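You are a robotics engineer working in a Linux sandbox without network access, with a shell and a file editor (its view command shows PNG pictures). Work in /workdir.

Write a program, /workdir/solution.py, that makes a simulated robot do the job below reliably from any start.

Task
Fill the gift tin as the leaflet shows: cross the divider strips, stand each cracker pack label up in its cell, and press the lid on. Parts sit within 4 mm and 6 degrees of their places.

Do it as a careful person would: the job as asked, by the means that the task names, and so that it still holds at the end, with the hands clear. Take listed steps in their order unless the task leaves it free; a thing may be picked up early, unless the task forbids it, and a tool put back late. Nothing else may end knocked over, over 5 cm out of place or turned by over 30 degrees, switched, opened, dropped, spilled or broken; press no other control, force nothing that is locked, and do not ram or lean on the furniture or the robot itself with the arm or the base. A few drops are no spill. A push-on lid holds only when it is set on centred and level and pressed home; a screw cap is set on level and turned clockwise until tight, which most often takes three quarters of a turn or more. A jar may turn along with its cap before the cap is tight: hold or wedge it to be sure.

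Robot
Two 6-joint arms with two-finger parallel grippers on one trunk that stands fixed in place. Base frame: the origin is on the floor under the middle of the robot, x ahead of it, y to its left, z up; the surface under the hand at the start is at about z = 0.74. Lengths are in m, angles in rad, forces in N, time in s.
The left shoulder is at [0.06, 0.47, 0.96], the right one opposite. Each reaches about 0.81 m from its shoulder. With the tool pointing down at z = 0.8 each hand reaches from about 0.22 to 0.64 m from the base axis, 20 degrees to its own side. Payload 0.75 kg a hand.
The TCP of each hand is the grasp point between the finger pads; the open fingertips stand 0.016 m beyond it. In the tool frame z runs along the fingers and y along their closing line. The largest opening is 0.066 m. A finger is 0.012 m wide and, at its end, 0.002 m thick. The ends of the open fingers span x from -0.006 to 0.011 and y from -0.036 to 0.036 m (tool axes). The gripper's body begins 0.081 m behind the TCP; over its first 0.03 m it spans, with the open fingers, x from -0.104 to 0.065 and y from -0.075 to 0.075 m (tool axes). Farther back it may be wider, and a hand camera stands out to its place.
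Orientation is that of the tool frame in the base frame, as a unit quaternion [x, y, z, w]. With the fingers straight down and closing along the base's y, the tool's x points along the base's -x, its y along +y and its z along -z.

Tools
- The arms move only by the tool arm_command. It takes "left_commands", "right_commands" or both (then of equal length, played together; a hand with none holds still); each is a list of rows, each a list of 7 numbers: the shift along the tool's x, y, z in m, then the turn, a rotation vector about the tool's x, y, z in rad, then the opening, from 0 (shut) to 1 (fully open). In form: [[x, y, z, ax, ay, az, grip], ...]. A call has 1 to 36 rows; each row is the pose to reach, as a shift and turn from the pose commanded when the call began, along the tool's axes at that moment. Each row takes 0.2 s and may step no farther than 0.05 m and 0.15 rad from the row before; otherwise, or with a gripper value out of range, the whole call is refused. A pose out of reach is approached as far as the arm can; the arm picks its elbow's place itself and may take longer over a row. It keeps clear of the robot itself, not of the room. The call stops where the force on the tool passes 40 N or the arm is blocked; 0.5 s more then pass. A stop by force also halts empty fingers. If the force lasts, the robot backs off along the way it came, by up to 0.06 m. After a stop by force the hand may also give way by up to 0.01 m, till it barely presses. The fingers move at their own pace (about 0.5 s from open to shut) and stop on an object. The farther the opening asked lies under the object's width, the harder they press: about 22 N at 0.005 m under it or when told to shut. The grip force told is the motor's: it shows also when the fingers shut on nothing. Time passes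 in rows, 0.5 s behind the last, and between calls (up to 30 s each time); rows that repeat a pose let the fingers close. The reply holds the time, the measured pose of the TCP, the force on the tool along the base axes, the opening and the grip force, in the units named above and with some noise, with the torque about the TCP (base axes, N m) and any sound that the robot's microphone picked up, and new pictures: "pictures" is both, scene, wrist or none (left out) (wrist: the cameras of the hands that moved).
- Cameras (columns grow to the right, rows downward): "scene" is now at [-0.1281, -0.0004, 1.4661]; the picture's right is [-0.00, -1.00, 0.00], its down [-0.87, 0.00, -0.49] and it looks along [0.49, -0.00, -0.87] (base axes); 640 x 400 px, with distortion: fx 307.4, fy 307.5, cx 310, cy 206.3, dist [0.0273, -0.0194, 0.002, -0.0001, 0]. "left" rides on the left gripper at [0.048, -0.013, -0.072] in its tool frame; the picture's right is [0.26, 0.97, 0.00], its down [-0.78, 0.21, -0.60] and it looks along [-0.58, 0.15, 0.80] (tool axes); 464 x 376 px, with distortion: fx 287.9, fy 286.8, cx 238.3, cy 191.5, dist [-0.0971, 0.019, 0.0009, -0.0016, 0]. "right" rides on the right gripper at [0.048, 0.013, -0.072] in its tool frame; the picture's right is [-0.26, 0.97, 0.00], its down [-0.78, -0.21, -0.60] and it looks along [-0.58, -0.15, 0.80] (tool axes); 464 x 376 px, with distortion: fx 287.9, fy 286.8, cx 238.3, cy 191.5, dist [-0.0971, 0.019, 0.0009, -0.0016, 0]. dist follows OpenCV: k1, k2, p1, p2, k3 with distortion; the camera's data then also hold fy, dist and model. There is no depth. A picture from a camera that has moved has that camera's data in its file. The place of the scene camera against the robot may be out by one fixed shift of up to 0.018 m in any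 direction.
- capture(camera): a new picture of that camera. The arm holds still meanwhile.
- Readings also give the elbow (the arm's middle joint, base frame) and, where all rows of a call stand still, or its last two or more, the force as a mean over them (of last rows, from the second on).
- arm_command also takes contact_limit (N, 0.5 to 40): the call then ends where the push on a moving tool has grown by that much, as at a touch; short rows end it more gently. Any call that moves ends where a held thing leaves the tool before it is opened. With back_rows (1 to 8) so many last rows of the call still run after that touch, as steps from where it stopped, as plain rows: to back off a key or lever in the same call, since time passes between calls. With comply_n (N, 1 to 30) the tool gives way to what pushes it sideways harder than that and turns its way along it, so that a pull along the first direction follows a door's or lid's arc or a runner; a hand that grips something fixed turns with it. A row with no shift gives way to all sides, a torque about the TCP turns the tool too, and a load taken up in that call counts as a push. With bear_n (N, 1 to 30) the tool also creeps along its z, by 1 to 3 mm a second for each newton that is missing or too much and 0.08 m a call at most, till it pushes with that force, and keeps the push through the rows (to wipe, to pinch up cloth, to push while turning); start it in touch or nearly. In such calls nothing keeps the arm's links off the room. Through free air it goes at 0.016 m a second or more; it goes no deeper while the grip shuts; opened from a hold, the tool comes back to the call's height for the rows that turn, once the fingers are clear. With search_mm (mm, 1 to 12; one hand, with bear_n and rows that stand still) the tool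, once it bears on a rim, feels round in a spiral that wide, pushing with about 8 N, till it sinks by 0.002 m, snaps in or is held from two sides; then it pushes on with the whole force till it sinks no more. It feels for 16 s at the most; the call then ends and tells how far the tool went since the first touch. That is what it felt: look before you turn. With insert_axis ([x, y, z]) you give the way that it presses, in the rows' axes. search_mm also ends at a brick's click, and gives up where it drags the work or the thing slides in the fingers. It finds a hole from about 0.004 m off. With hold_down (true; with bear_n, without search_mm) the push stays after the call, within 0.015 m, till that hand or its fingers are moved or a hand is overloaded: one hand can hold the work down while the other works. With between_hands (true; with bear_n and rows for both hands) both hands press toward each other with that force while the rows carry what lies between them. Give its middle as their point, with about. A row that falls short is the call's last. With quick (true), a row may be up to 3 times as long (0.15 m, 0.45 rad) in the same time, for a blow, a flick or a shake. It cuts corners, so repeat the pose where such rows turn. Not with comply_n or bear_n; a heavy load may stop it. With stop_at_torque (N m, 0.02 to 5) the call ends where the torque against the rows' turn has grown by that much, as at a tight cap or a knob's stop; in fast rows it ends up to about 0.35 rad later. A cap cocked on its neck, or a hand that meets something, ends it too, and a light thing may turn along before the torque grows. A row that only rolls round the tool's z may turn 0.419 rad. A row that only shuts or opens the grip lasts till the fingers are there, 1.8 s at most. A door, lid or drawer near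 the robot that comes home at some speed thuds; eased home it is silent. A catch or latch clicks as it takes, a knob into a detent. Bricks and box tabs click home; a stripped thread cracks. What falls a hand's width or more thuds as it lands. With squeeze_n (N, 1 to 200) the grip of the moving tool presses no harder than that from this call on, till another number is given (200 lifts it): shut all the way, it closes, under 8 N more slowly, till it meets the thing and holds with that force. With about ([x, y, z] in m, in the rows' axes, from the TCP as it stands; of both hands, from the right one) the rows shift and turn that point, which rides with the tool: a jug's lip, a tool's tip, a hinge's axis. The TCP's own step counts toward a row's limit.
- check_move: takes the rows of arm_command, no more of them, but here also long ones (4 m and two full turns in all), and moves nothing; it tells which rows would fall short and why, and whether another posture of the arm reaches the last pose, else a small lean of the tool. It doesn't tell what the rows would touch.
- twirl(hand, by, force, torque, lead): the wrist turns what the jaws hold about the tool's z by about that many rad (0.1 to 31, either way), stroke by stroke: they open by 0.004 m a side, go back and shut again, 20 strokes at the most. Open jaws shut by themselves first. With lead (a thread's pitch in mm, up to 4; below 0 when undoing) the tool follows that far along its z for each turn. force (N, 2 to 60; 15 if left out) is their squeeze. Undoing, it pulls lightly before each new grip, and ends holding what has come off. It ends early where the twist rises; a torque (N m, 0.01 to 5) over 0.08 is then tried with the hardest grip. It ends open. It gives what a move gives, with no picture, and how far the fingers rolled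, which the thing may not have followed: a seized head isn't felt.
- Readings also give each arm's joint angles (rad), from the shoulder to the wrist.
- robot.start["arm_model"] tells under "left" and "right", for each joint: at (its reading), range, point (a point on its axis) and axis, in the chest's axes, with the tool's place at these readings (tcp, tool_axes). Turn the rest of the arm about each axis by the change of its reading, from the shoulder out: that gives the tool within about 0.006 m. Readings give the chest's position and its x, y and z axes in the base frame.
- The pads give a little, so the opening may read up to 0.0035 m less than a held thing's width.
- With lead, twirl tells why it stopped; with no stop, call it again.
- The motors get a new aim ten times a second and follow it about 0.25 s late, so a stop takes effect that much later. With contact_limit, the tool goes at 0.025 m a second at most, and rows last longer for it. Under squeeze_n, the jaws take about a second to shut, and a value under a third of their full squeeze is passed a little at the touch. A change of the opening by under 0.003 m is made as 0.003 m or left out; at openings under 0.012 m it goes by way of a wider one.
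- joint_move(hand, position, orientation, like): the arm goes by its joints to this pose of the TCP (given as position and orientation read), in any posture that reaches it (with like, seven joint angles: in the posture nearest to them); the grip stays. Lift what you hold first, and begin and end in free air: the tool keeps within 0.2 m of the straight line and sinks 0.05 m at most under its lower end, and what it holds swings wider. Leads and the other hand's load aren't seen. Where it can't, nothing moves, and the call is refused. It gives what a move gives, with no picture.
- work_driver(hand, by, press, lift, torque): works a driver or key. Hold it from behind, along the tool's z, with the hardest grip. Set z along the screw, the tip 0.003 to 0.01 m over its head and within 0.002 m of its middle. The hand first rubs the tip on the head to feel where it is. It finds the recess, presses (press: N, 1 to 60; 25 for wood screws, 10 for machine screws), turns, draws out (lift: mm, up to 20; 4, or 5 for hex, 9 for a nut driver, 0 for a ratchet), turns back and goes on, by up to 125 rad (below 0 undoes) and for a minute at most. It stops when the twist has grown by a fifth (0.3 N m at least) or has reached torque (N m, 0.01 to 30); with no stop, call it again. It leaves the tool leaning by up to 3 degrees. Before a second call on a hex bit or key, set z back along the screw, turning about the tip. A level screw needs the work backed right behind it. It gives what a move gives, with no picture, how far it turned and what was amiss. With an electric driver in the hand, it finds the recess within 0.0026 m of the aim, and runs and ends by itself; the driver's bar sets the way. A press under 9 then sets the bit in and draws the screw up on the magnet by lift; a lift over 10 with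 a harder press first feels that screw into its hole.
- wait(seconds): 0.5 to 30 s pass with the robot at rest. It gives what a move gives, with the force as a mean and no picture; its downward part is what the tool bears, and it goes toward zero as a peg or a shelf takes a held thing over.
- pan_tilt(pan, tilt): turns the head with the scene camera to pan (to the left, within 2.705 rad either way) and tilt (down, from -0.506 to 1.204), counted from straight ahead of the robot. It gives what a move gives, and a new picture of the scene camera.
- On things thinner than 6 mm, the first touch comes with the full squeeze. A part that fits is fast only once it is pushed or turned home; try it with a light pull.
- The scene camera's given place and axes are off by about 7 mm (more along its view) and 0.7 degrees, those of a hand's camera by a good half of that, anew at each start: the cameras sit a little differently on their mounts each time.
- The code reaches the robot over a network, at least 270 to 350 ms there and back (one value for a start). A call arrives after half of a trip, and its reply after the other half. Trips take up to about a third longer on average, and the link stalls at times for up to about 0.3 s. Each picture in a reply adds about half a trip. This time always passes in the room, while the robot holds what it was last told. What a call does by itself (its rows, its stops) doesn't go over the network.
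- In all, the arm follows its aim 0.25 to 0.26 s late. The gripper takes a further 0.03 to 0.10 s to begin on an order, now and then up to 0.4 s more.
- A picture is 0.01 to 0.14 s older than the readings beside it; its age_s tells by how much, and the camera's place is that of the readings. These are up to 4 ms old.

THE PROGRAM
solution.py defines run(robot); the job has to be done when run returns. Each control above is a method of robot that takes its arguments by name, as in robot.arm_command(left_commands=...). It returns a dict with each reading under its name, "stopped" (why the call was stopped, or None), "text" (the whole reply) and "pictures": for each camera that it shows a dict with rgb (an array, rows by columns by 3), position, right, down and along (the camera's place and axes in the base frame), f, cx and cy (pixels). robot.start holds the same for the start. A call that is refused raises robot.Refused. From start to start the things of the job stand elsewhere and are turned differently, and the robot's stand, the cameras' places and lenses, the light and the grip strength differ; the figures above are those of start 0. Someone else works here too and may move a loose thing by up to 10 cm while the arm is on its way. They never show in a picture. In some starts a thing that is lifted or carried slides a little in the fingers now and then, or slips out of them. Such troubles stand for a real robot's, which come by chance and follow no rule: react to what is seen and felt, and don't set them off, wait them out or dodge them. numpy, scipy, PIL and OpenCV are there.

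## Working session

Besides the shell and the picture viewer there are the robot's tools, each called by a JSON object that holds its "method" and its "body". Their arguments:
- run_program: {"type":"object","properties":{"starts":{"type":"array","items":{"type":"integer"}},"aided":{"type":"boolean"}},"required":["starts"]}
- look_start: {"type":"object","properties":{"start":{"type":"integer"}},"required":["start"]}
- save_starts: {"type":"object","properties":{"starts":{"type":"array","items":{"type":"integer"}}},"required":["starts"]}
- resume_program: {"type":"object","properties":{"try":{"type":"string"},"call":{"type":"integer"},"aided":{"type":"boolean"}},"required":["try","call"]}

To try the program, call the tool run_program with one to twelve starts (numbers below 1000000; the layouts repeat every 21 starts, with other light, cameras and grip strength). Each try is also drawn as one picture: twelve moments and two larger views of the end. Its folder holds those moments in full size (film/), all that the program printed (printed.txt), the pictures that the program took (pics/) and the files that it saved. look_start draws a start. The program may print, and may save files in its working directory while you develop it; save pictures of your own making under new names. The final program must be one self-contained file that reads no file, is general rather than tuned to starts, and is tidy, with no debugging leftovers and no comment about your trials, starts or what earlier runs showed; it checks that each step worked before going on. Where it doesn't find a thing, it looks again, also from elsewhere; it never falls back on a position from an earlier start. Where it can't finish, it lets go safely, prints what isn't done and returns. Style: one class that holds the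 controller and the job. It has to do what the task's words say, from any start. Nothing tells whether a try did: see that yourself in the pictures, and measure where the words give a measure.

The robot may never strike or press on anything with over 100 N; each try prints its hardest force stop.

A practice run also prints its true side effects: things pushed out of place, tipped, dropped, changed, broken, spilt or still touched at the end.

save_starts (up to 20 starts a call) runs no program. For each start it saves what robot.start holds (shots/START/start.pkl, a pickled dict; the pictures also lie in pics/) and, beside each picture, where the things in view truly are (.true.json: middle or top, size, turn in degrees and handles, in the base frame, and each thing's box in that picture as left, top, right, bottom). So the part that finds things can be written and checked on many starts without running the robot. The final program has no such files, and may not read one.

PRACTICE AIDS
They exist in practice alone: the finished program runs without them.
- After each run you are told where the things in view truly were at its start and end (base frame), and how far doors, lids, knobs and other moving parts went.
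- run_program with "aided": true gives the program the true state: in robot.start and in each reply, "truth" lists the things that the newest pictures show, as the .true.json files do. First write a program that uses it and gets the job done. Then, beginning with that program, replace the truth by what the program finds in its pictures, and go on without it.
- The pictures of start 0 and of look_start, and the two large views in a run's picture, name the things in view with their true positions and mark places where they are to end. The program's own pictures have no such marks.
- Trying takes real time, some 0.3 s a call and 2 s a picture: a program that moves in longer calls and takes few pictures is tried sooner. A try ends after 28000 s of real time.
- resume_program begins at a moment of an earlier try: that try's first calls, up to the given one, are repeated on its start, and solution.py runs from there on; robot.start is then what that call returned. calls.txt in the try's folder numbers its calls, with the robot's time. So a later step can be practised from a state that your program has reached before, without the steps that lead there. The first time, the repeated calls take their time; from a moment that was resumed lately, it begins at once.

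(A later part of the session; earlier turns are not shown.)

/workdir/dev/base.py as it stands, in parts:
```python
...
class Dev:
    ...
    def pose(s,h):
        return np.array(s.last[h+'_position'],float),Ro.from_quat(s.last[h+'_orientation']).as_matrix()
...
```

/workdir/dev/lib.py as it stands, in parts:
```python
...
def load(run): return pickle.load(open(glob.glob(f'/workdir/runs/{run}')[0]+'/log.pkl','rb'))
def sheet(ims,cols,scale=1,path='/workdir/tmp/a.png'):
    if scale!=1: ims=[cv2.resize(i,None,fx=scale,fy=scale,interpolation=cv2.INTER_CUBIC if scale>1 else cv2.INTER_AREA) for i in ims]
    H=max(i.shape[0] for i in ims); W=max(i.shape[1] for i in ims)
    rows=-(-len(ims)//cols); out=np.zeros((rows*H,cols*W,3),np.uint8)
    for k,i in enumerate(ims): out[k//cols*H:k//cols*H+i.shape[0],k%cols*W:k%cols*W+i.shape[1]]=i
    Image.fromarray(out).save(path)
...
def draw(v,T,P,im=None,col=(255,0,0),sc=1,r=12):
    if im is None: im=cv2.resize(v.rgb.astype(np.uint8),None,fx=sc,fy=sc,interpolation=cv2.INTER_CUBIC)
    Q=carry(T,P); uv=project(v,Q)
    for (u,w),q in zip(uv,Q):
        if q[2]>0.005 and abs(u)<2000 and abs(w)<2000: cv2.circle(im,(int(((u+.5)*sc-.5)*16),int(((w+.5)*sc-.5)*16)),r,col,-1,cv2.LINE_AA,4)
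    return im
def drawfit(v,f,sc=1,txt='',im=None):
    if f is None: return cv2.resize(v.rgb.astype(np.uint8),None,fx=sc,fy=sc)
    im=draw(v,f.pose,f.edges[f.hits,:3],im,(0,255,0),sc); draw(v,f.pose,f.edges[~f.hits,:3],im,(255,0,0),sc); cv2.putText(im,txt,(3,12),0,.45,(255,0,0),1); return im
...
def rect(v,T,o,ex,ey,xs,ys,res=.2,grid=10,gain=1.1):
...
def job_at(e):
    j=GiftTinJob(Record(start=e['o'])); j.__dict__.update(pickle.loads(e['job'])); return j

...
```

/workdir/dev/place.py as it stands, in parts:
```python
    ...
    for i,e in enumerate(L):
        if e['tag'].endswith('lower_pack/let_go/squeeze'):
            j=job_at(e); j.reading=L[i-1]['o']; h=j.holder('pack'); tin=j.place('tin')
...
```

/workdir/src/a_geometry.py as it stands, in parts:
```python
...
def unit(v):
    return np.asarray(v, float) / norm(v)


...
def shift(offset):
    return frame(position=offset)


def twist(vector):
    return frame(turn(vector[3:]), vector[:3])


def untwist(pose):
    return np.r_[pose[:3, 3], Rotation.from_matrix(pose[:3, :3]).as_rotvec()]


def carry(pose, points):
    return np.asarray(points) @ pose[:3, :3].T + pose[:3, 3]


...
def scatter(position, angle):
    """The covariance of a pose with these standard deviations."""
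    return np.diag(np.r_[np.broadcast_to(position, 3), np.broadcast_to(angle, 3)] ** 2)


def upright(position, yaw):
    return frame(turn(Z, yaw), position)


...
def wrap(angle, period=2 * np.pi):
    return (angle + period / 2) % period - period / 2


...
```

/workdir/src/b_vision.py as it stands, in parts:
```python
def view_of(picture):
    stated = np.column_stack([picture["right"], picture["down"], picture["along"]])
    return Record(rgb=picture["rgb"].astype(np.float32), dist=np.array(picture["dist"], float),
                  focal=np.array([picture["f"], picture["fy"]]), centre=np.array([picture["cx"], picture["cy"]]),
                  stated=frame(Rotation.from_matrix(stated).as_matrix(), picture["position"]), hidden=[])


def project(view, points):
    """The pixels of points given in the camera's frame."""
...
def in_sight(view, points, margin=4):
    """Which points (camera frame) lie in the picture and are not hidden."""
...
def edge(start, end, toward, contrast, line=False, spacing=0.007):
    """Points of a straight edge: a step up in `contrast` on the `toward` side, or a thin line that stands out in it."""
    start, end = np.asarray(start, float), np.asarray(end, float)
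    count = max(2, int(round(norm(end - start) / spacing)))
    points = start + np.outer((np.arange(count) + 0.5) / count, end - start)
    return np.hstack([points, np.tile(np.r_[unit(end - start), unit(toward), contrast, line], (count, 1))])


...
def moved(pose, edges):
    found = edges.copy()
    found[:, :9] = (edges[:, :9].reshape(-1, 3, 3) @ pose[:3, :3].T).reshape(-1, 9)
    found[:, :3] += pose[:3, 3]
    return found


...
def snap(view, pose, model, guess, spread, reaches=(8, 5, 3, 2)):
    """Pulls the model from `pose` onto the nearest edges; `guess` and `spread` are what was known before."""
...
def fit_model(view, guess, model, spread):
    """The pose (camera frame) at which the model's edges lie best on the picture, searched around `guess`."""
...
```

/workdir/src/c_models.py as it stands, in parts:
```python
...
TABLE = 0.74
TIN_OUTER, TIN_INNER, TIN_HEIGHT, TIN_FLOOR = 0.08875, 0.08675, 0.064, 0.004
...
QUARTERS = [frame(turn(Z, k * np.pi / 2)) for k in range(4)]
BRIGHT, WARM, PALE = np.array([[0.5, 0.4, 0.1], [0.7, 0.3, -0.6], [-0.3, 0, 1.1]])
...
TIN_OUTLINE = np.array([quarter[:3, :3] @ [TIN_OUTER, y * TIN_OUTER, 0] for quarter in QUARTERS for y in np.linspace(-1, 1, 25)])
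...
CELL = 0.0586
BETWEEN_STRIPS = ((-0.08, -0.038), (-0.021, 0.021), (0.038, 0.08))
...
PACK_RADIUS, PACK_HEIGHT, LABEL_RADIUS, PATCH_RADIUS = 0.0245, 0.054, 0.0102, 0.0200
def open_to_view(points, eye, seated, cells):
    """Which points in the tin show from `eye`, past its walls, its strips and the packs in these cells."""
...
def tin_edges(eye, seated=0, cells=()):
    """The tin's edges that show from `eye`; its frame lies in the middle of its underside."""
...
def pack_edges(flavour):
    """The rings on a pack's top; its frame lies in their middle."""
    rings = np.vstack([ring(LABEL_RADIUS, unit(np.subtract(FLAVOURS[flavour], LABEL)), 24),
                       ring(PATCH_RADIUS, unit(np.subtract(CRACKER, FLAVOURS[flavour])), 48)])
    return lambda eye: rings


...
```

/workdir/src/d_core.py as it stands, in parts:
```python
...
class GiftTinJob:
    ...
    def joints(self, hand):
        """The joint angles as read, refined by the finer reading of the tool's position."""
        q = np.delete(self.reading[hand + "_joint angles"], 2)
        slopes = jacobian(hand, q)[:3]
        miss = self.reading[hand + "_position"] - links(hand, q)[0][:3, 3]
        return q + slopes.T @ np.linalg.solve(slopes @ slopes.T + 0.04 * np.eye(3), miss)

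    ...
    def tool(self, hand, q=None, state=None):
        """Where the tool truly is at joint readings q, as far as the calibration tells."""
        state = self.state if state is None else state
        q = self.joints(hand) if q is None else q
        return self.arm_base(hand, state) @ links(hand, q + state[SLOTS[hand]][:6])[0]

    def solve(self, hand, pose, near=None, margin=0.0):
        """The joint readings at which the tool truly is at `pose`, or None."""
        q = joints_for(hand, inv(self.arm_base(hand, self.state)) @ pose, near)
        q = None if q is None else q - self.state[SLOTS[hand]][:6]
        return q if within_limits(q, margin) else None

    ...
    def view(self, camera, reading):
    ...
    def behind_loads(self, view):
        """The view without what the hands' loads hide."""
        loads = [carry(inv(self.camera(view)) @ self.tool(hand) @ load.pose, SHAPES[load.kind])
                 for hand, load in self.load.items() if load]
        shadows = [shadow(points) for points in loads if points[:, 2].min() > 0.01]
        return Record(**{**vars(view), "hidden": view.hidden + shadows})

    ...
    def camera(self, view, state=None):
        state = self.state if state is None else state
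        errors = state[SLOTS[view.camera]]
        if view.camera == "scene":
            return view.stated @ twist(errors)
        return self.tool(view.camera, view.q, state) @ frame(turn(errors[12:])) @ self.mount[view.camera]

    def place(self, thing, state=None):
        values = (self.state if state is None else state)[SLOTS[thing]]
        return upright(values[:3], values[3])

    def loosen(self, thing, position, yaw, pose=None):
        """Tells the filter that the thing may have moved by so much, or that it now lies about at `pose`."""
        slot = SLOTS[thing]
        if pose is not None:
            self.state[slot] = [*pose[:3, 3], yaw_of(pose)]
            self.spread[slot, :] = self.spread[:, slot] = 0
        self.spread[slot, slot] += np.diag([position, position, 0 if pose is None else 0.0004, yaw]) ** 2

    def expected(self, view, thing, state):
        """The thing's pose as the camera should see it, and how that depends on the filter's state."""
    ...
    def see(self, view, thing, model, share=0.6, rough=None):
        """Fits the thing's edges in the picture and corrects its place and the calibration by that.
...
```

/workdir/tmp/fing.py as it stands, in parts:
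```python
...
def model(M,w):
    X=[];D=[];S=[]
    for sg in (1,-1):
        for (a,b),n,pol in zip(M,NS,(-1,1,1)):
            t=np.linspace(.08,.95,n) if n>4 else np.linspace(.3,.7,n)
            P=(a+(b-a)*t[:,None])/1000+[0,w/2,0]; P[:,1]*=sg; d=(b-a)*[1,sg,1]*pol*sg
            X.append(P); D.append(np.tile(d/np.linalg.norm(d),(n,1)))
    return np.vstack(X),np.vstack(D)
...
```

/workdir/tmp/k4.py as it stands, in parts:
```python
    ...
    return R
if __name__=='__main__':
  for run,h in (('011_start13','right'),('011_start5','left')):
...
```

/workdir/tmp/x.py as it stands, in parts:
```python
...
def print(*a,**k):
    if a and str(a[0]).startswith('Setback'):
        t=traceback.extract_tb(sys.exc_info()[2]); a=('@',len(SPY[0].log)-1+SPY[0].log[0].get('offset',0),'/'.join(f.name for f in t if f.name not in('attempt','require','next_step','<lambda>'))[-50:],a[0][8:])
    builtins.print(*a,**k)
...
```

View /workdir/tmp/a.png

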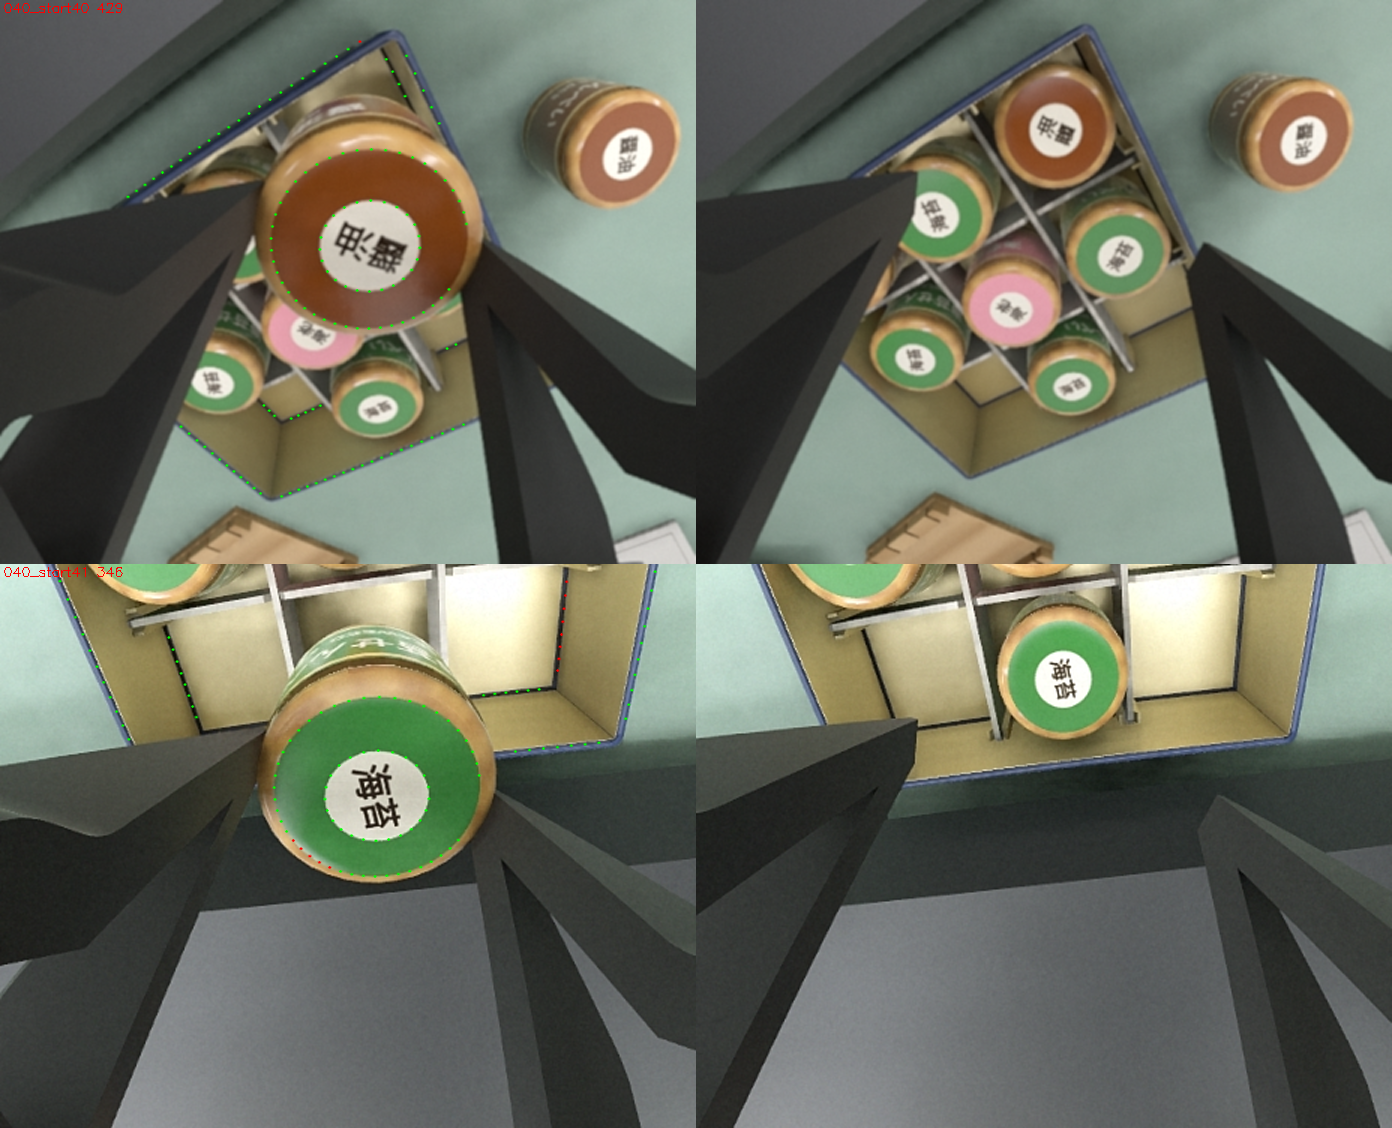

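```bash
cd /workdir && cat > dev/direct.py <<'EOF'
# direct.py RUNGLOB: pack-in-tin error at the hover picture: by the filter and by the picture alone
exec(open('/workdir/dev/lib.py').read())
np.set_printoptions(precision=1)
rows=[]
def tin_true(tr):
    t=[t for t in tr if 'gift' in t['name']]
    return upright([*t[0]['centre'][:2],TABLE],wrap(np.radians(t[0]['yaw']),np.pi/2)) if t else None
for d in sorted(sum((glob.glob('/workdir/runs/'+a) for a in sys.argv[1].split()),[])):
    L=pickle.load(open(d+'/log.pkl','rb')); N=pickle.load(open(d+'/notes.pkl','rb'))
    for i,tag,name,cam,what,f,dd in N:
        if tag.endswith('check_pack') and what=='tin' and f:
            fp=[n[5] for n in N if n[0]==i and n[2]=='see_load' and n[5]][-1]
            tr=L[i]['o']['truth']; T=tin_true(tr); hp=[t for t in tr if 'pack' in t['name'] and t['centre'][2]>.8]
            if T is None or not hp: continue
            j=job_at(L[i+1]); j.reading=L[i]['o']
            true=carry(inv(T),hp[0]['centre']); 
            a=carry(inv(j.place('tin'))@j.tool(cam)@j.load[cam].pose,-PACK_HEIGHT/2*Z); b=carry(inv(f.pose)@fp.pose,-PACK_HEIGHT/2*Z)
            v=j.view(cam,L[i]['o']); C=j.camera(v); g=untwist(inv(inv(C)@j.place('tin'))@f.pose)
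            rows.append((d[14:],i,cam[0],(true-a)*1000,(true-b)*1000,g*1000,np.degrees(np.arccos((inv(f.pose)@fp.pose)[2,2])),f.share,len(f.hits)))
rows.sort(key=lambda r:-norm(r[3][:2]))
for r in rows[:int(sys.argv[2])]: print(*r[:3],'filter',r[3],'direct',r[4],'resid',r[5],'tilt %.1f'%r[6],'%.2f'%r[7],r[8])
print(len(rows),[(np.mean([r[k] for r in rows],0).round(2).tolist(),np.std([r[k] for r in rows],0).round(2).tolist()) for k in (3,4)])
EOF
python3 dev/direct.py '040*' 14; ls runs | tail -30 | tr '\n' ' '
```

```text
040_start40 429 l filter [-2.6 -0.3 -0.6] direct [-2.7 -0.3 -0.4] resid [ 0.1  0.2  0.2  1.6 -1.6  1. ] tilt 0.6 0.99 75
040_start23 387 l filter [-1.7  1.6 -1.5] direct [-2.3  2.4 -2.1] resid [ 0.2  0.6 -0.4 -1.3 -6.3 -1.6] tilt 0.5 0.87 70
040_start39 334 l filter [ 0.1 -2.1 -0.7] direct [ 0.2 -2.5 -0.7] resid [ 0.  -0.4 -0.  -0.6  0.4  0.5] tilt 0.1 0.91 65
040_start68 377 l filter [-2.1 -0.3 -0.4] direct [-2.1 -0.6 -0.4] resid [ 0.2 -0.3  0.1 -0.2 -2.2  0.3] tilt 0.1 0.89 64
040_start23 411 l filter [-1.8 -0.9 -0.4] direct [-1.2 -1.3 -0.4] resid [ 0.2 -0.8  0.1  0.2  0.3  7.3] tilt 0.5 0.82 28
040_start22 266 l filter [ 0.8 -1.8 -0.2] direct [ 0.8 -1.8 -1. ] resid [ 0.2  0.3 -0.9  2.1 -0.6  1.3] tilt 0.4 0.96 49
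040_start31 459 l filter [-0.9 -1.7 -1.3] direct [-0.9 -1.6 -1.4] resid [ 0.1  0.2 -0.2  1.4 -0.5  1. ] tilt 0.2 0.97 32
040_start40 371 l filter [ 0.6 -1.6 -0.8] direct [ 0.3 -1.6 -0.6] resid [-0.4  0.4  0.2  5.3  0.4 -3.5] tilt 0.6 0.88 58
040_start41 406 l filter [ 1.5 -0.7 -0.8] direct [ 1.5 -0.6 -1.2] resid [-0.1  0.  -0.5 -1.3  0.6  0.3] tilt 0.3 0.97 59
040_start21 385 l filter [-1.6 -0.5 -1.2] direct [-1.5 -0.9 -1.1] resid [-0.2 -0.7  0.  -0.1  0.1  5.5] tilt 0.1 0.96 27
040_start57 280 l filter [ 0.9 -1.4 -0.4] direct [ 1.  -1.2 -0.8] resid [ 0.1  0.  -0.4 -1.2 -0.  -0.2] tilt 1.8 0.96 57
040_start57 259 l filter [ 0.5 -1.5 -1.6] direct [ 0.7 -1.9 -2. ] resid [ 0.2 -0.2 -0.5  1.6  0.5  1.5] tilt 0.7 0.94 82
040_start68 277 r filter [-1.5  0.3 -1.2] direct [-1.8 -0.1 -1. ] resid [-0.1  0.1  0.4  4.4 -1.4 -0.6] tilt 1.1 0.98 42
040_start68 336 l filter [-0.2  1.5 -0.3] direct [ 0.   2.  -0.3] resid [-0.2  0.   0.  -3.8  3.8  0.1] tilt 0.5 0.95 99
86 [([-0.05, -0.37, -0.8], [0.84, 0.73, 0.47]), ([0.04, -0.56, -0.82], [0.93, 0.85, 0.63])]
031_start16 031_start8 031_start9 032_start9 033_start10 033_start17 033_start18 033_start19 033_start20 033_start25 033_start27 033_start34 033_start36 033_start47 034_start34 035_start34 036_start47 037_start47 038_start47 039_start47 040_start21 040_start22 040_start23 040_start31 040_start39 040_start40 040_start41 040_start55 040_start57 040_start68 
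```

```bash
cd /workdir && cat > dev/seen.py <<'EOF'
# seen.py RUNGLOB: the packs' offsets as the last picture before the lid shows them, against the truth
exec(open('/workdir/dev/lib.py').read())
np.set_printoptions(precision=1)
rows=[]
for d in sorted(sum((glob.glob('/workdir/runs/'+a) for a in sys.argv[1].split()),[])):
    L=pickle.load(open(d+'/log.pkl','rb')); N=pickle.load(open(d+'/notes.pkl','rb'))
    n=[n for n in N if 'check_filling' in n[1] and n[5]]
    if not n: continue
    i,f=n[-1][0],n[-1][5]; j=job_at(L[i+1]); j.reading=L[i]['o']; v=j.view('left',L[i]['o'])
    tr=L[i]['o'].get('truth') or []; t=[t for t in tr if 'gift' in t['name']]
    T=upright([*t[0]['centre'][:2],TABLE],wrap(np.radians(t[0]['yaw']),np.pi/2)) if t else None
    out=[]; C=inv(j.camera(v))@j.place('tin')
    for c,fl in sorted(j.filled.items()):
        g=C@shift([c[0]*CELL,c[1]*CELL,.058]); p=fit_model(v,g,pack_edges(fl),scatter(.002,[.03,.03,.001]))
        if p is None: continue
        eye=inv(g)[:3,3]; q=(inv(g)@p.pose)[:3,3]; m=(eye+(q-eye)*eye[2]/(eye[2]-q[2]))[:2]*1000
        o=min(((carry(inv(T),t['centre'])[:2]-np.multiply(c,CELL))*1000 for t in tr if 'pack' in t['name']),key=norm) if T is not None else m*np.nan
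        rows.append((c,m,o,q[2]*1000)); out.append(f'({m[0]:.1f},{m[1]:.1f})'+'*'*int(norm(m)>2.5))
    print(d[14:],' '.join(out))
M=np.array([r[1] for r in rows]); O=np.array([r[2] for r in rows])
print('seen std',M.std(0).round(2).tolist(),'mean',M.mean(0).round(2).tolist(),'max',norm(M,axis=1).max().round(1),'true-seen',(O-M).mean(0).round(2).tolist(),(O-M).std(0).round(2).tolist(),'z',np.mean([r[3] for r in rows]).round(2),np.std([r[3] for r in rows]).round(2))
for c in sorted({r[0] for r in rows}): print(c,np.mean([r[1] for r in rows if r[0]==c],0),np.std([r[1] for r in rows if r[0]==c],0))
EOF
python3 dev/seen.py '040*'
```

```text
040_start21 (0.3,0.1) (1.3,-1.2) (-0.3,0.4) (0.3,-0.2) (-0.3,-0.0) (-0.3,-1.6) (-0.1,-0.2) (-0.7,-0.4) (-0.6,1.3)
040_start22 (0.5,-0.3) (1.7,-0.3) (-0.5,0.9) (0.2,1.1) (0.7,0.9) (0.6,-0.5) (1.0,-1.9) (-0.1,0.1) (0.7,-1.1)
040_start23 (-1.7,0.7) (0.9,-1.0) (0.2,-0.6) (0.7,0.1) (0.3,-0.1) (0.2,-1.2) (-1.0,0.8) (-0.9,0.1) (0.4,-0.0)
040_start31 (0.7,-0.5) (1.2,-0.6) (-1.0,-2.0) (0.3,0.1) (-0.6,-0.3) (0.9,-0.6) (-0.4,0.3) (-0.5,-0.3) (-1.1,-0.6)
040_start39 (-0.7,-0.2) (1.1,-0.1) (-1.0,0.2) (1.3,0.7) (-0.2,0.3) (-0.2,-1.0) (-1.0,-0.9) (-0.4,-0.2) (0.3,0.9)
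040_start40 (-0.8,0.9) (0.7,-0.9) (-3.2,1.8)* (-0.8,0.5) (-0.6,0.6) (0.3,-0.4) (-1.2,0.1) (-0.4,1.8) (0.2,0.7)
040_start41 (-0.5,0.6) (0.6,-2.3) (-0.1,-0.1) (-0.8,-0.7) (-0.1,0.7) (-0.9,0.4) (-0.1,-1.4) (-0.7,0.2) (-0.2,1.7)
040_start55 (-0.5,0.5) (0.6,-0.6) (-0.5,0.5) (-0.0,0.3) (1.0,-0.6) (-0.4,-0.4) (-0.5,0.0) (0.2,0.5) (-1.7,-0.5)
040_start57 (1.0,-0.5) (1.0,-0.7) (-1.2,0.8) (-0.5,-0.5) (0.9,-1.7) (-0.0,-2.1) (-0.6,0.2) (-0.5,0.1) (0.5,0.5)
040_start68 (-0.8,-1.3) (0.5,-0.4) (-0.4,1.2) (-0.7,-0.3) (-0.4,0.2) (0.5,-1.4) (0.2,-0.3) (-0.6,-1.3) (0.1,1.2)
seen std [0.78, 0.86] mean [-0.1, -0.13] max 3.7 true-seen [-0.09, -0.12] [0.75, 0.54] z -1.24 1.51
(-1, -1) [-0.2 -0. ] [0.8 0.7]
(-1, 0) [ 1.  -0.8] [0.4 0.6]
(-1, 1) [-0.8  0.3] [0.9 1. ]
(0, -1) [-0.   0.1] [0.7 0.5]
(0, 0) [ 0.1 -0. ] [0.6 0.7]
(0, 1) [ 0.1 -0.9] [0.5 0.7]
(1, -1) [-0.4 -0.3] [0.6 0.8]
(1, 0) [-0.5  0.1] [0.3 0.8]
(1, 1) [-0.1  0.4] [0.7 0.9]
```

```bash
cd /workdir && cat > tmp/z.py <<'EOF'
exec(open('/workdir/dev/lib.py').read())
run,c=sys.argv[1],int(sys.argv[2]); box=list(map(int,sys.argv[3:7])); sc=int(sys.argv[7])
L=load(run); N=pickle.load(open(f'/workdir/runs/{run}/notes.pkl','rb')); e=L[c]; cam=list(e['o']['pictures'])[0]; v=view_of(e['o']['pictures'][cam])
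im=cv2.resize(v.rgb.astype(np.uint8),None,fx=sc,fy=sc,interpolation=cv2.INTER_CUBIC)
for n in N:
    if n[0]==c and n[5] and n[4]=='tin':
        f=n[5]; im=drawfit(v,f,sc,'',im); print(inv(f.pose)[:3,3]*1000)
        for z in (0,TIN_HEIGHT): im=draw(v,f.pose,TIN_OUTLINE+z*Z,im,(255,255,0),sc,20)
sheet([im[box[1]*sc:box[3]*sc,box[0]*sc:box[2]*sc]],1)
EOF
python3 tmp/z.py 040_start40 429 120 10 330 130 5
```

```text
[-92.69  72.19 215.93]
```

View /workdir/tmp/a.png

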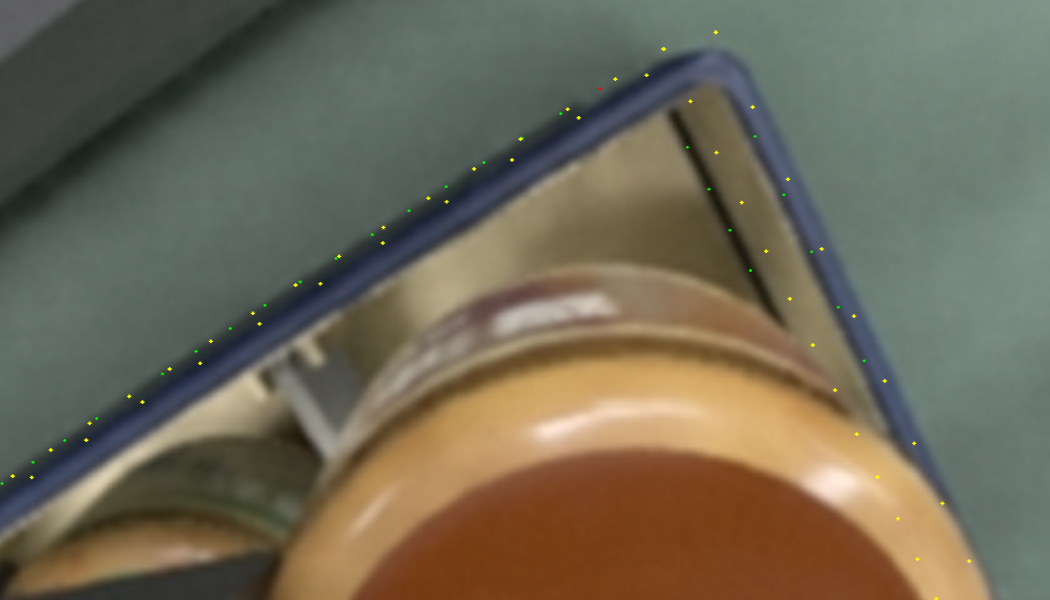

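```bash
cd /workdir && cat > tmp/collect.py <<'EOF'
exec(open('/workdir/dev/lib.py').read())
out=[]
for d in sorted(glob.glob('/workdir/runs/040*')):
    L=pickle.load(open(d+'/log.pkl','rb')); N=pickle.load(open(d+'/notes.pkl','rb'))
    for i,tag,name,cam,what,f,dd in N:
        if what=='tin' and name=='see' and f and i+1<len(L) and L[i]['o'].get('pictures') and cam in L[i]['o']['pictures'] and 'sight_cover' not in tag:
            j=job_at(L[i+1]); j.reading=L[i]['o']; v=j.behind_loads(j.view(cam,L[i]['o'])); j0=job_at(L[i])
            v.rgb=v.rgb.astype(np.uint8)
            fp=[n[5] for n in N if n[0]==i and n[2]=='see_load' and n[5]]
            out.append(dict(run=d[14:],i=i,tag=tag,cam=cam,view=v,pose=f.pose,filt=inv(j.camera(v))@j.place('tin'),prior=inv(j0.camera(v))@j0.place('tin'),seated=j0.seated,filled=list(j0.filled),n=int(f.hits.sum()),truth=L[i]['o'].get('truth'),pack=fp[-1].pose if fp and 'check_pack' in tag else None))
pickle.dump(out,open('/workdir/tmp/tinviews.pkl','wb')); print(len(out))
import collections; print(collections.Counter((o['tag'].split('/')[-1],o['cam']) for o in out))
print([t for t in out[3]['truth'] if 'gift' in t['name']])
EOF
python3 tmp/collect.py
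cat > tmp/prof.py <<'EOF'
exec(open('/workdir/dev/lib.py').read())
V=pickle.load(open('/workdir/tmp/tinviews.pkl','rb'))
# rim strips rectified on the rim plane, sorted by viewing angle
rows=[]
for o in V:
    if o['cam']=='scene' or o['n']<110: continue
    v=o['view']; v=Record(**{**vars(v),'rgb':v.rgb.astype(np.float32)})
    for Q in QUARTERS:
        T=o['pose']@Q; eye=inv(T)[:3,3]
        P=np.array([[.088,y,.064] for y in (-.02,0,.02)])
        if in_sight(v,carry(T,P),12).all() and eye[2]<.25:
            im=rect(v,T,[0,0,64],[1,0,0],[0,1,0],(78,98),(-4,4),res=.1,grid=2)
            rows.append((np.degrees(np.arctan2(eye[0]-.088,eye[2]-.064)),im))
rows.sort(key=lambda r:r[0]); print(len(rows))
pick=[min(rows,key=lambda r:abs(r[0]-a)) for a in np.arange(-56,40,4)]
ims=[cv2.putText(im.copy(),'%.0f'%a,(2,70),0,.5,(255,255,255),1) for a,im in pick]
sheet(ims,4,1.5)
EOF
python3 tmp/prof.py
```

```text
390
Counter({('watch_tin', 'left'): 103, ('check_pack', 'left'): 83, ('study_tin', 'right'): 69, ('study_tin', 'left'): 65, ('set_strip', 'right'): 39, ('look_over', 'scene'): 22, ('watch_tin', 'right'): 5, ('check_pack', 'right'): 3, ('set_strip', 'left'): 1})
[{'name': 'gift tin', 'centre': [0.523, 0.014, 0.772], 'size': [0.179, 0.179, 0.064], 'yaw': -88.0, 'tilt': 0, 'foot_top_z': [0.74, 0.804]}]
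116
```

View /workdir/tmp/a.png

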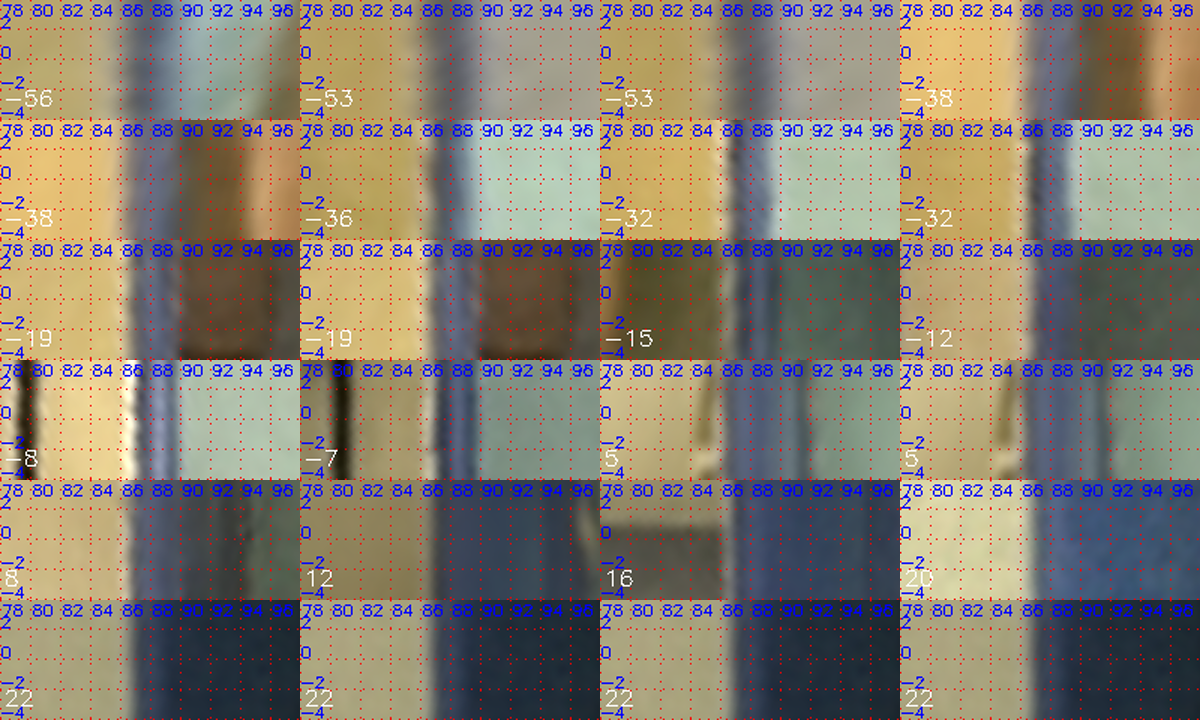

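```bash
cd /workdir && cat > tmp/bead.py <<'EOF'
exec(open('/workdir/dev/lib.py').read())
V=[o for o in pickle.load(open('/workdir/tmp/tinviews.pkl','rb')) if o['cam']!='scene']
for o in V: o['view'].rgb=o['view'].rgb.astype(np.float32)
def new_edges(eye,seated,cells,p,foot=True,seam=True):
    outer, inner, end, spacing = [], [], 0.082, np.clip(0.025 * norm(eye), 0.004, 0.007)
    for quarter in QUARTERS:
        def across(x, z, *kind, span=(-end, end)):
            return moved(quarter, edge([x, span[0], z], [x, span[1], z], *kind, spacing=spacing))
        beyond = eye @ quarter[:3, 0]
        mid=np.array(p[:2]); n=p[2]*unit([eye[2]-p[1],p[0]-beyond])
        outer.append(across(*(mid-n),-X,WARM))
        if beyond<TIN_OUTER: outer.append(across(*(mid+n),X,WARM))
        elif beyond>TIN_OUTER+.02 and foot: outer.append(across(p[5],0.001,X,WARM))
        inner += [across(*p[3:5], X, -BRIGHT, True, span=span) for span in BETWEEN_STRIPS]
    inner = np.vstack(inner)
    return np.vstack([*outer, inner[open_to_view(inner[:, :3], eye, seated, cells)&seam]])
S=scatter(.01,.05)
def refit(o,model): return snap(o['view'],o['pose'],model,o['pose'],S,(3,2,2))
def errup(fitter):
    E=[]
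    for o in V:
        if o['pack'] is None: continue
        t=[t for t in o['truth'] if 'gift' in t['name']]; hp=[t for t in o['truth'] if 'pack' in t['name'] and t['centre'][2]>.8]
        if not t or not hp: continue
        T=upright([*t[0]['centre'][:2],TABLE],wrap(np.radians(t[0]['yaw']),np.pi/2)); f=fitter(o)
        E.append(np.r_[(carry(inv(T),hp[0]['centre'])-carry(inv(f.pose)@o['pack'],-PACK_HEIGHT/2*Z))*1000,f.share,np.degrees(np.arccos((inv(f.pose)@o['pack'])[2,2]))])
    E=np.array(E); return 'mean',E.mean(0),'std',E.std(0),'worst',np.sort(norm(E[:,:2],axis=1))[-5:]
if __name__=='__main__':
    p=np.array([87.9,62.6,1.4,85.25,6.3,88.75])/1000
    print('old',*errup(lambda o:refit(o,lambda eye:tin_edges(eye,o['seated'],o['filled']))))
    W=[o for o in V if o['n']>70][::2]; print(len(W))
    for it in range(4):
        H=np.zeros((6,6)); g=np.zeros(6); ss=[]
        for o in W:
            m=lambda eye,p=p:new_edges(eye,o['seated'],o['filled'],p); f=refit(o,m); v=o['view']; eye=inv(f.pose)[:3,3]
            e0=m(eye); pl=moved(f.pose,f.edges); px=project(v,pl[:,:3]); tg=project(v,pl[:,:3]+1e-4*pl[:,3:6])-px; nn=tg[:,::-1]*[1,-1]/norm(tg,axis=1,keepdims=True)
            nn*=np.sign(((project(v,pl[:,:3]+1e-4*pl[:,6:9])-px)*nn).sum(1))[:,None]
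            idx=np.array([norm(e0[:,:3]-q,axis=1).argmin() for q in f.edges[:,:3]])
            Jp=[]
            for k in range(6):
                e1=m(eye,p+1e-7*np.eye(6)[k])
                if len(e1)!=len(e0): break
                Jp.append(((project(v,carry(f.pose,e1[idx,:3]))-project(v,carry(f.pose,e0[idx,:3])))*nn).sum(1)/1e-4)
            if len(Jp)<6: continue
            Jx=np.array([((project(v,carry(f.pose@twist(1e-5*e),f.edges[:,:3]))-px)*nn).sum(1)/1e-5 for e in np.eye(6)]).T[f.hits]; Jp=np.array(Jp).T[f.hits]; r=f.misses[f.hits]
            Pm=np.eye(len(r))-Jx@np.linalg.pinv(Jx); H+=Jp.T@Pm@Jp; g+=Jp.T@Pm@r; ss.append((np.sqrt(np.mean(r**2)),f.share))
        H[0,0]+=1e6; H[1,1]+=1e6
        print(p*1000,np.mean(ss,0).round(3).tolist()); p=p+np.linalg.solve(H+np.eye(6),g)/1000
    for foot,seam in product((True,False),repeat=2): print(foot,seam,*errup(lambda o:refit(o,lambda eye:new_edges(eye,o['seated'],o['filled'],p,foot,seam))))
EOF
OMP_NUM_THREADS=1 python3 tmp/bead.py
```

```text
old mean [ 0.1  -0.78 -0.88  0.92  0.76] std [1.16 1.17 1.09 0.07 0.41] worst [3.05 3.1  3.12 3.6  4.7 ]
125
[87.9  62.6   1.4  85.25  6.3  88.75] [0.335, 0.9]
[87.9  62.6   1.43 85.15  5.05 88.34] [0.23, 0.938]
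[87.9  62.6   1.43 85.21  4.77 88.24] [0.227, 0.938]
[87.9  62.6   1.43 85.21  4.77 88.21] [0.228, 0.939]
True True mean [ 0.59 -0.31 -1.29  0.96  0.66] std [2.39 2.49 4.17 0.06 0.54] worst [ 8.86  9.01  9.26  9.47 11.01]
True False mean [ 1.88 -0.63 -2.05  0.94  0.95] std [3.57 2.99 5.19 0.08 0.71] worst [11.18 12.91 13.72 15.48 16.22]
False True mean [ 0.59 -0.31 -1.29  0.96  0.66] std [2.39 2.49 4.17 0.06 0.54] worst [ 8.86  9.01  9.26  9.47 11.01]
False False mean [ 1.88 -0.63 -2.05  0.94  0.95] std [3.57 2.99 5.19 0.08 0.71] worst [11.18 12.91 13.72 15.48 16.22]
```

```bash
cd /workdir && cat > tmp/bead2.py <<'EOF'
__name__='x'
exec(open('/workdir/tmp/bead.py').read())
p=np.array([87.9,62.6,1.43,85.21,4.77,88.21])/1000
R=[]
for o in V:
    if o['pack'] is None: continue
    f=refit(o,lambda eye:new_edges(eye,o['seated'],o['filled'],p)); d=untwist(inv(o['pose'])@f.pose); R.append((norm(d[:3]),o,f,d))
R.sort(key=lambda r:-r[0])
for r in R[:8]: print(r[1]['run'],r[1]['i'],r[3]*1000,r[2].share,len(r[2].hits))
print(np.percentile([r[0]*1000 for r in R],[25,50,75]))
sheet([drawfit(r[1]['view'],r[2],1.4) for r in R[:4]],2)
EOF
OMP_NUM_THREADS=1 python3 tmp/bead2.py
```

```text
040_start39 372 [  7.58  -4.78 -11.48 -16.84  27.11 -14.16] 0.9622641509433962 53
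040_start22 391 [  5.4    6.01 -12.06 -25.68  -5.49  -5.86] 0.9795918367346939 49
040_start55 366 [  5.15   5.57 -10.58 -20.34  -2.79  -2.08] 0.9807692307692307 52
040_start57 453 [  6.41  -4.04 -10.52  -2.09  18.43 -12.93] 0.9803921568627451 51
040_start40 473 [  6.76  -3.33 -10.09  17.86  -9.16  -4.5 ] 0.9795918367346939 49
040_start21 385 [  5.82  -3.7   -9.52 -15.51  30.01 -14.77] 0.9411764705882353 51
040_start31 538 [  5.66  -4.87  -9.    21.13 -11.94  14.53] 1.0 46
040_start55 401 [ 5.65 -2.94 -8.64 16.45 -2.17  3.89] 0.9803921568627451 51
[1.52 1.83 2.31]
```

View /workdir/tmp/a.png

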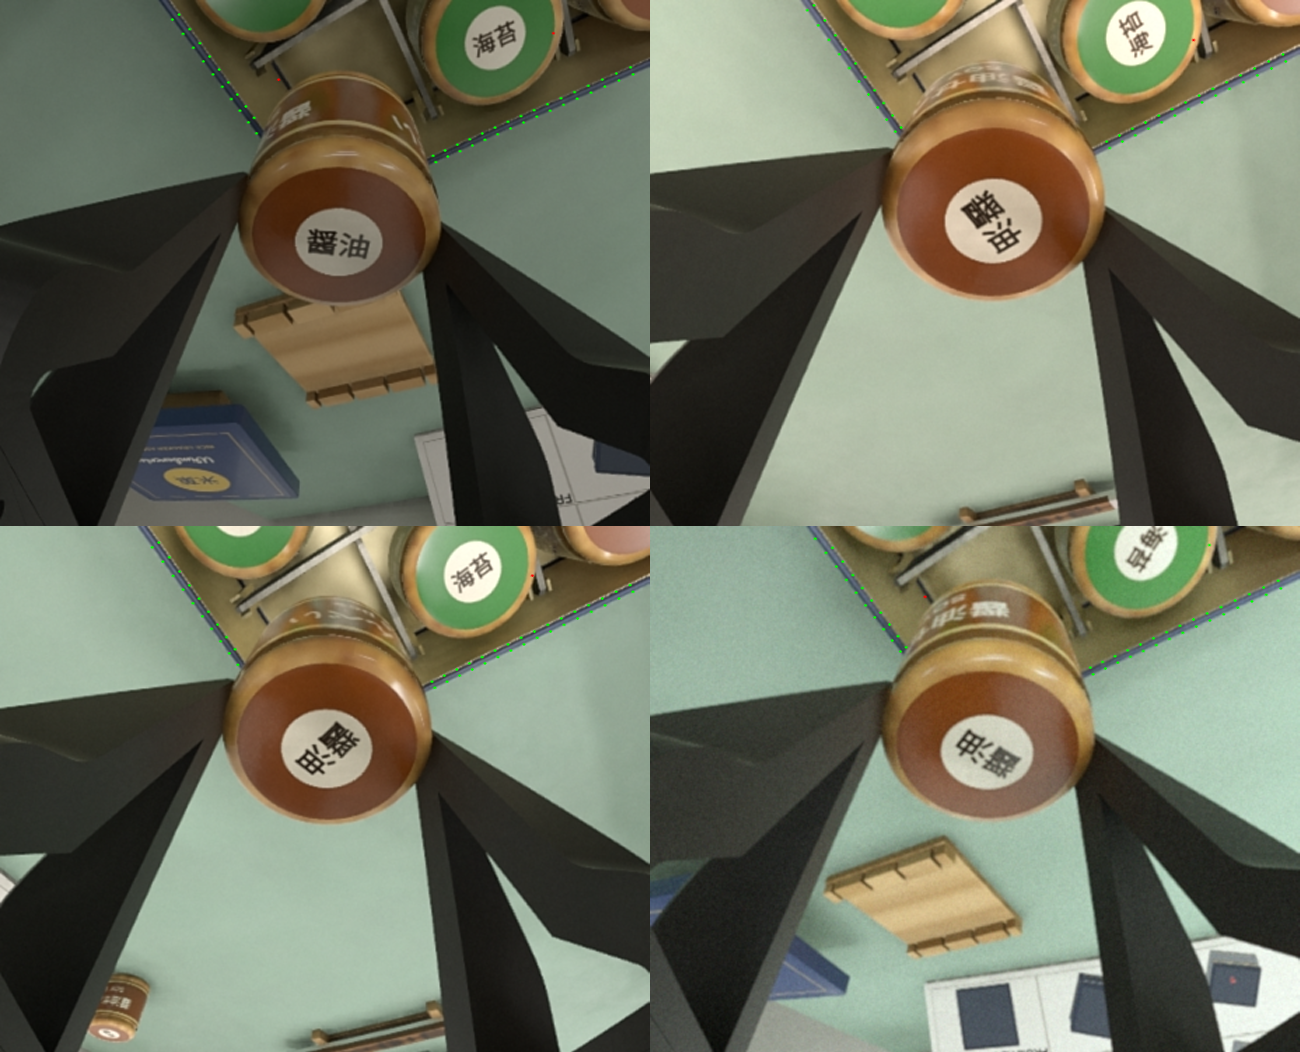

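```bash
cd /workdir && cat > dev/replay.py <<'EOF'
# replays the calibration filter over a run's tin pictures with another tin model
exec(open('/workdir/dev/lib.py').read())
import os
def prepared(d):
    p='/workdir/tmp/rp_'+os.path.basename(d)+'.pkl'
    if os.path.exists(p): return pickle.load(open(p,'rb'))
    L=pickle.load(open(d+'/log.pkl','rb')); N=pickle.load(open(d+'/notes.pkl','rb')); out=[]
    for i,tag,name,cam,what,f,dd in N:
        if what=='tin' and name=='see' and i+1<len(L) and L[i]['o'].get('pictures') and cam in L[i]['o']['pictures'] and 'sight_cover' not in tag and 'lay_lid' not in tag:
            j=job_at(L[i+1]); j.reading=L[i]['o']; v=j.behind_loads(j.view(cam,L[i]['o'])); j0=job_at(L[i]); v.rgb=v.rgb.astype(np.uint8)
            fp=[n[5] for n in N if n[0]==i and n[2]=='see_load' and n[5]]; rel=None
            if fp and 'check_pack' in tag:
                k=next((k for k in range(i,len(L)) if L[k]['tag'].endswith('lower_pack/let_go/squeeze') or 'check_pack' in L[k]['tag'] and k>i),None)
                if k and 'squeeze' in L[k]['tag']: jj=job_at(L[k]); jj.reading=L[k-1]['o']; rel=(jj.joints(cam),fp[-1].pose)
            out.append(dict(i=i,tag=tag,cam=cam,view=v,ok=f is not None,after=j.place('tin'),before=j0.place('tin'),var=np.diag(j0.spread)[36:40],var1=np.diag(j.spread)[36:40],mount=j.mount,seated=j0.seated,filled=dict(j0.filled),truth=L[i]['o'].get('truth'),rel=rel,start=L[0]['o'] if not out else None))
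    for o in out[:1]: o['start']={k:v for k,v in o['start'].items() if k!='pictures'}
    pickle.dump(out,open(p,'wb')); return out
def replay(d,model,cls=GiftTinJob):
    V=prepared(d); j=cls(Record(start=V[0]['start'])); last=None; drops={}; final={}; fails=0; nis=[]
    for o in V:
        v=Record(**{**vars(o['view']),'rgb':o['view'].rgb.astype(np.float32)}); j.mount=o['mount']; m=lambda eye:model(eye,o['seated'],o['filled'])
        if o['cam']=='scene':
            if o['ok']: j.see(v,'tin',m,.55,o['after'])
        else:
            if norm((o['before']-last['after'])[:2,3])>.02: j.loosen('tin',.005,.05,o['before'])
            else: j.spread[36:40,36:40]+=np.diag(np.maximum(o['var']-last['var1'],0))
            g=j.expected(v,'tin',j.state)[0]; f=j.see(v,'tin',m); fails+=(f is None)-(not o['ok'])
            if f: nis.append(np.r_[untwist(inv(j.expected(v,'tin',j.state)[0])@f.pose)*1000,f.share])
            if o['rel']:
                q,P=o['rel']; held=inv(j.tool(o['cam'],v.q))@j.camera(v)@P; b=carry(inv(j.place('tin'))@j.tool(o['cam'],q)@held,-PACK_HEIGHT/2*Z); c=tuple(np.rint(b[:2]/CELL).astype(int)); drops[c]=(b[:2]-np.multiply(c,CELL))*1000
            if 'check_filling' in o['tag'] and f:
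                C=inv(j.camera(v))@j.place('tin')
                for c,fl in o['filled'].items():
                    g=C@shift([c[0]*CELL,c[1]*CELL,.058]); p=fit_model(v,g,pack_edges(fl),scatter(.002,[.03,.03,.001]))
                    if p: eye=inv(g)[:3,3]; q=(inv(g)@p.pose)[:3,3]; final[c]=(eye+(q-eye)*eye[2]/(eye[2]-q[2]))[:2]*1000
        if o['ok'] or last is None: last=o
    return [(d[14:],c,final[c],drops[c]) for c in drops if c in final],fails,nis
def judge(name,model,runs='040*',cls=GiftTinJob):
    R=[replay(d,model,cls) for d in sorted(sum((glob.glob('/workdir/runs/'+a) for a in runs.split()),[]))]; rows=sum((r[0] for r in R),[]); E=np.array([r[2]-r[3] for r in rows]); N=np.vstack([r[2] for r in R])
    out=np.array([unit(r[1])@e for r,e in zip(rows,E) if any(r[1])])
    print(name,len(rows),'err mean',E.mean(0),'std',E.std(0),'outward %.2f'%out.mean(),'worst',np.sort(norm(E,axis=1))[-4:],'fails',sum(r[1] for r in R),'resid',N[:,:6].std(0),'share %.3f'%N[:,6].mean(),flush=True)
    return rows
EOF
cat > tmp/r1.py <<'EOF'
exec(open('/workdir/dev/replay.py').read())
def new_edges(eye,seated,cells,p,both=True):
    if norm(eye)>.45: return tin_edges(eye,seated,cells)
    outer, inner, end, spacing = [], [], 0.082, np.clip(0.025 * norm(eye), 0.004, 0.007)
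    for quarter in QUARTERS:
        def across(x, z, *kind, span=(-end, end)):
            return moved(quarter, edge([x, span[0], z], [x, span[1], z], *kind, spacing=spacing))
        beyond = eye @ quarter[:3, 0]
        mid=np.array(p[:2]); n=p[2]*unit([eye[2]-p[1],p[0]-beyond])
        outer.append(across(*(mid-n),-X,WARM))
        if beyond<TIN_OUTER and both: outer.append(across(*(mid+n),X,WARM))
        elif beyond>TIN_OUTER+.02: outer.append(across(p[5],0.001,X,WARM))
        inner += [across(*p[3:5], X, -BRIGHT, True, span=span) for span in BETWEEN_STRIPS]
    inner = np.vstack(inner)
    return np.vstack([*outer, inner[open_to_view(inner[:, :3], eye, seated, cells)]])
p=np.array([87.9,62.6,1.43,85.21,4.77,88.21])/1000
if sys.argv[1]=='a':
    judge('old',tin_edges); judge('new',lambda e,s,c:new_edges(e,s,c,p))
else:
    judge('inner',lambda e,s,c:new_edges(e,s,c,p,False)); judge('scaled',lambda e,s,c:new_edges(e,s,c,p*[1.003,1,1,1.003,1,1.003]))
EOF
export OMP_NUM_THREADS=1; python3 -c "
exec(open('/workdir/dev/replay.py').read())
for d in sorted(glob.glob('/workdir/runs/040*')): prepared(d)"; (python3 tmp/r1.py a > tmp/ra.txt 2>&1 &) ; time python3 tmp/r1.py b; sleep 5; cat tmp/ra.txt
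```

```text
inner 90 err mean [-0.03  0.07] std [0.6  0.67] outward -0.49 worst [1.76 2.11 2.16 2.2 ] fails -5 resid [0.22 0.24 0.32 1.41 1.52 0.99] share 0.951
scaled 90 err mean [-0.08 -0.  ] std [0.55 0.66] outward -0.43 worst [1.82 2.02 2.03 2.23] fails 1 resid [0.2  0.23 0.31 1.33 1.64 0.97] share 0.914
old 90 err mean [-0.06 -0.07] std [0.71 0.77] outward -0.07 worst [2.01 2.2  2.27 3.31] fails -1 resid [0.26 0.34 0.45 2.51 2.49 2.09] share 0.887
new 90 err mean [-0.08  0.18] std [0.58 0.69] outward -0.52 worst [1.75 2.12 2.16 2.26] fails -1 resid [0.22 0.24 0.32 1.33 1.53 0.97] share 0.912
real	0m52.704s
user	0m51.224s
sys	0m0.708s
```

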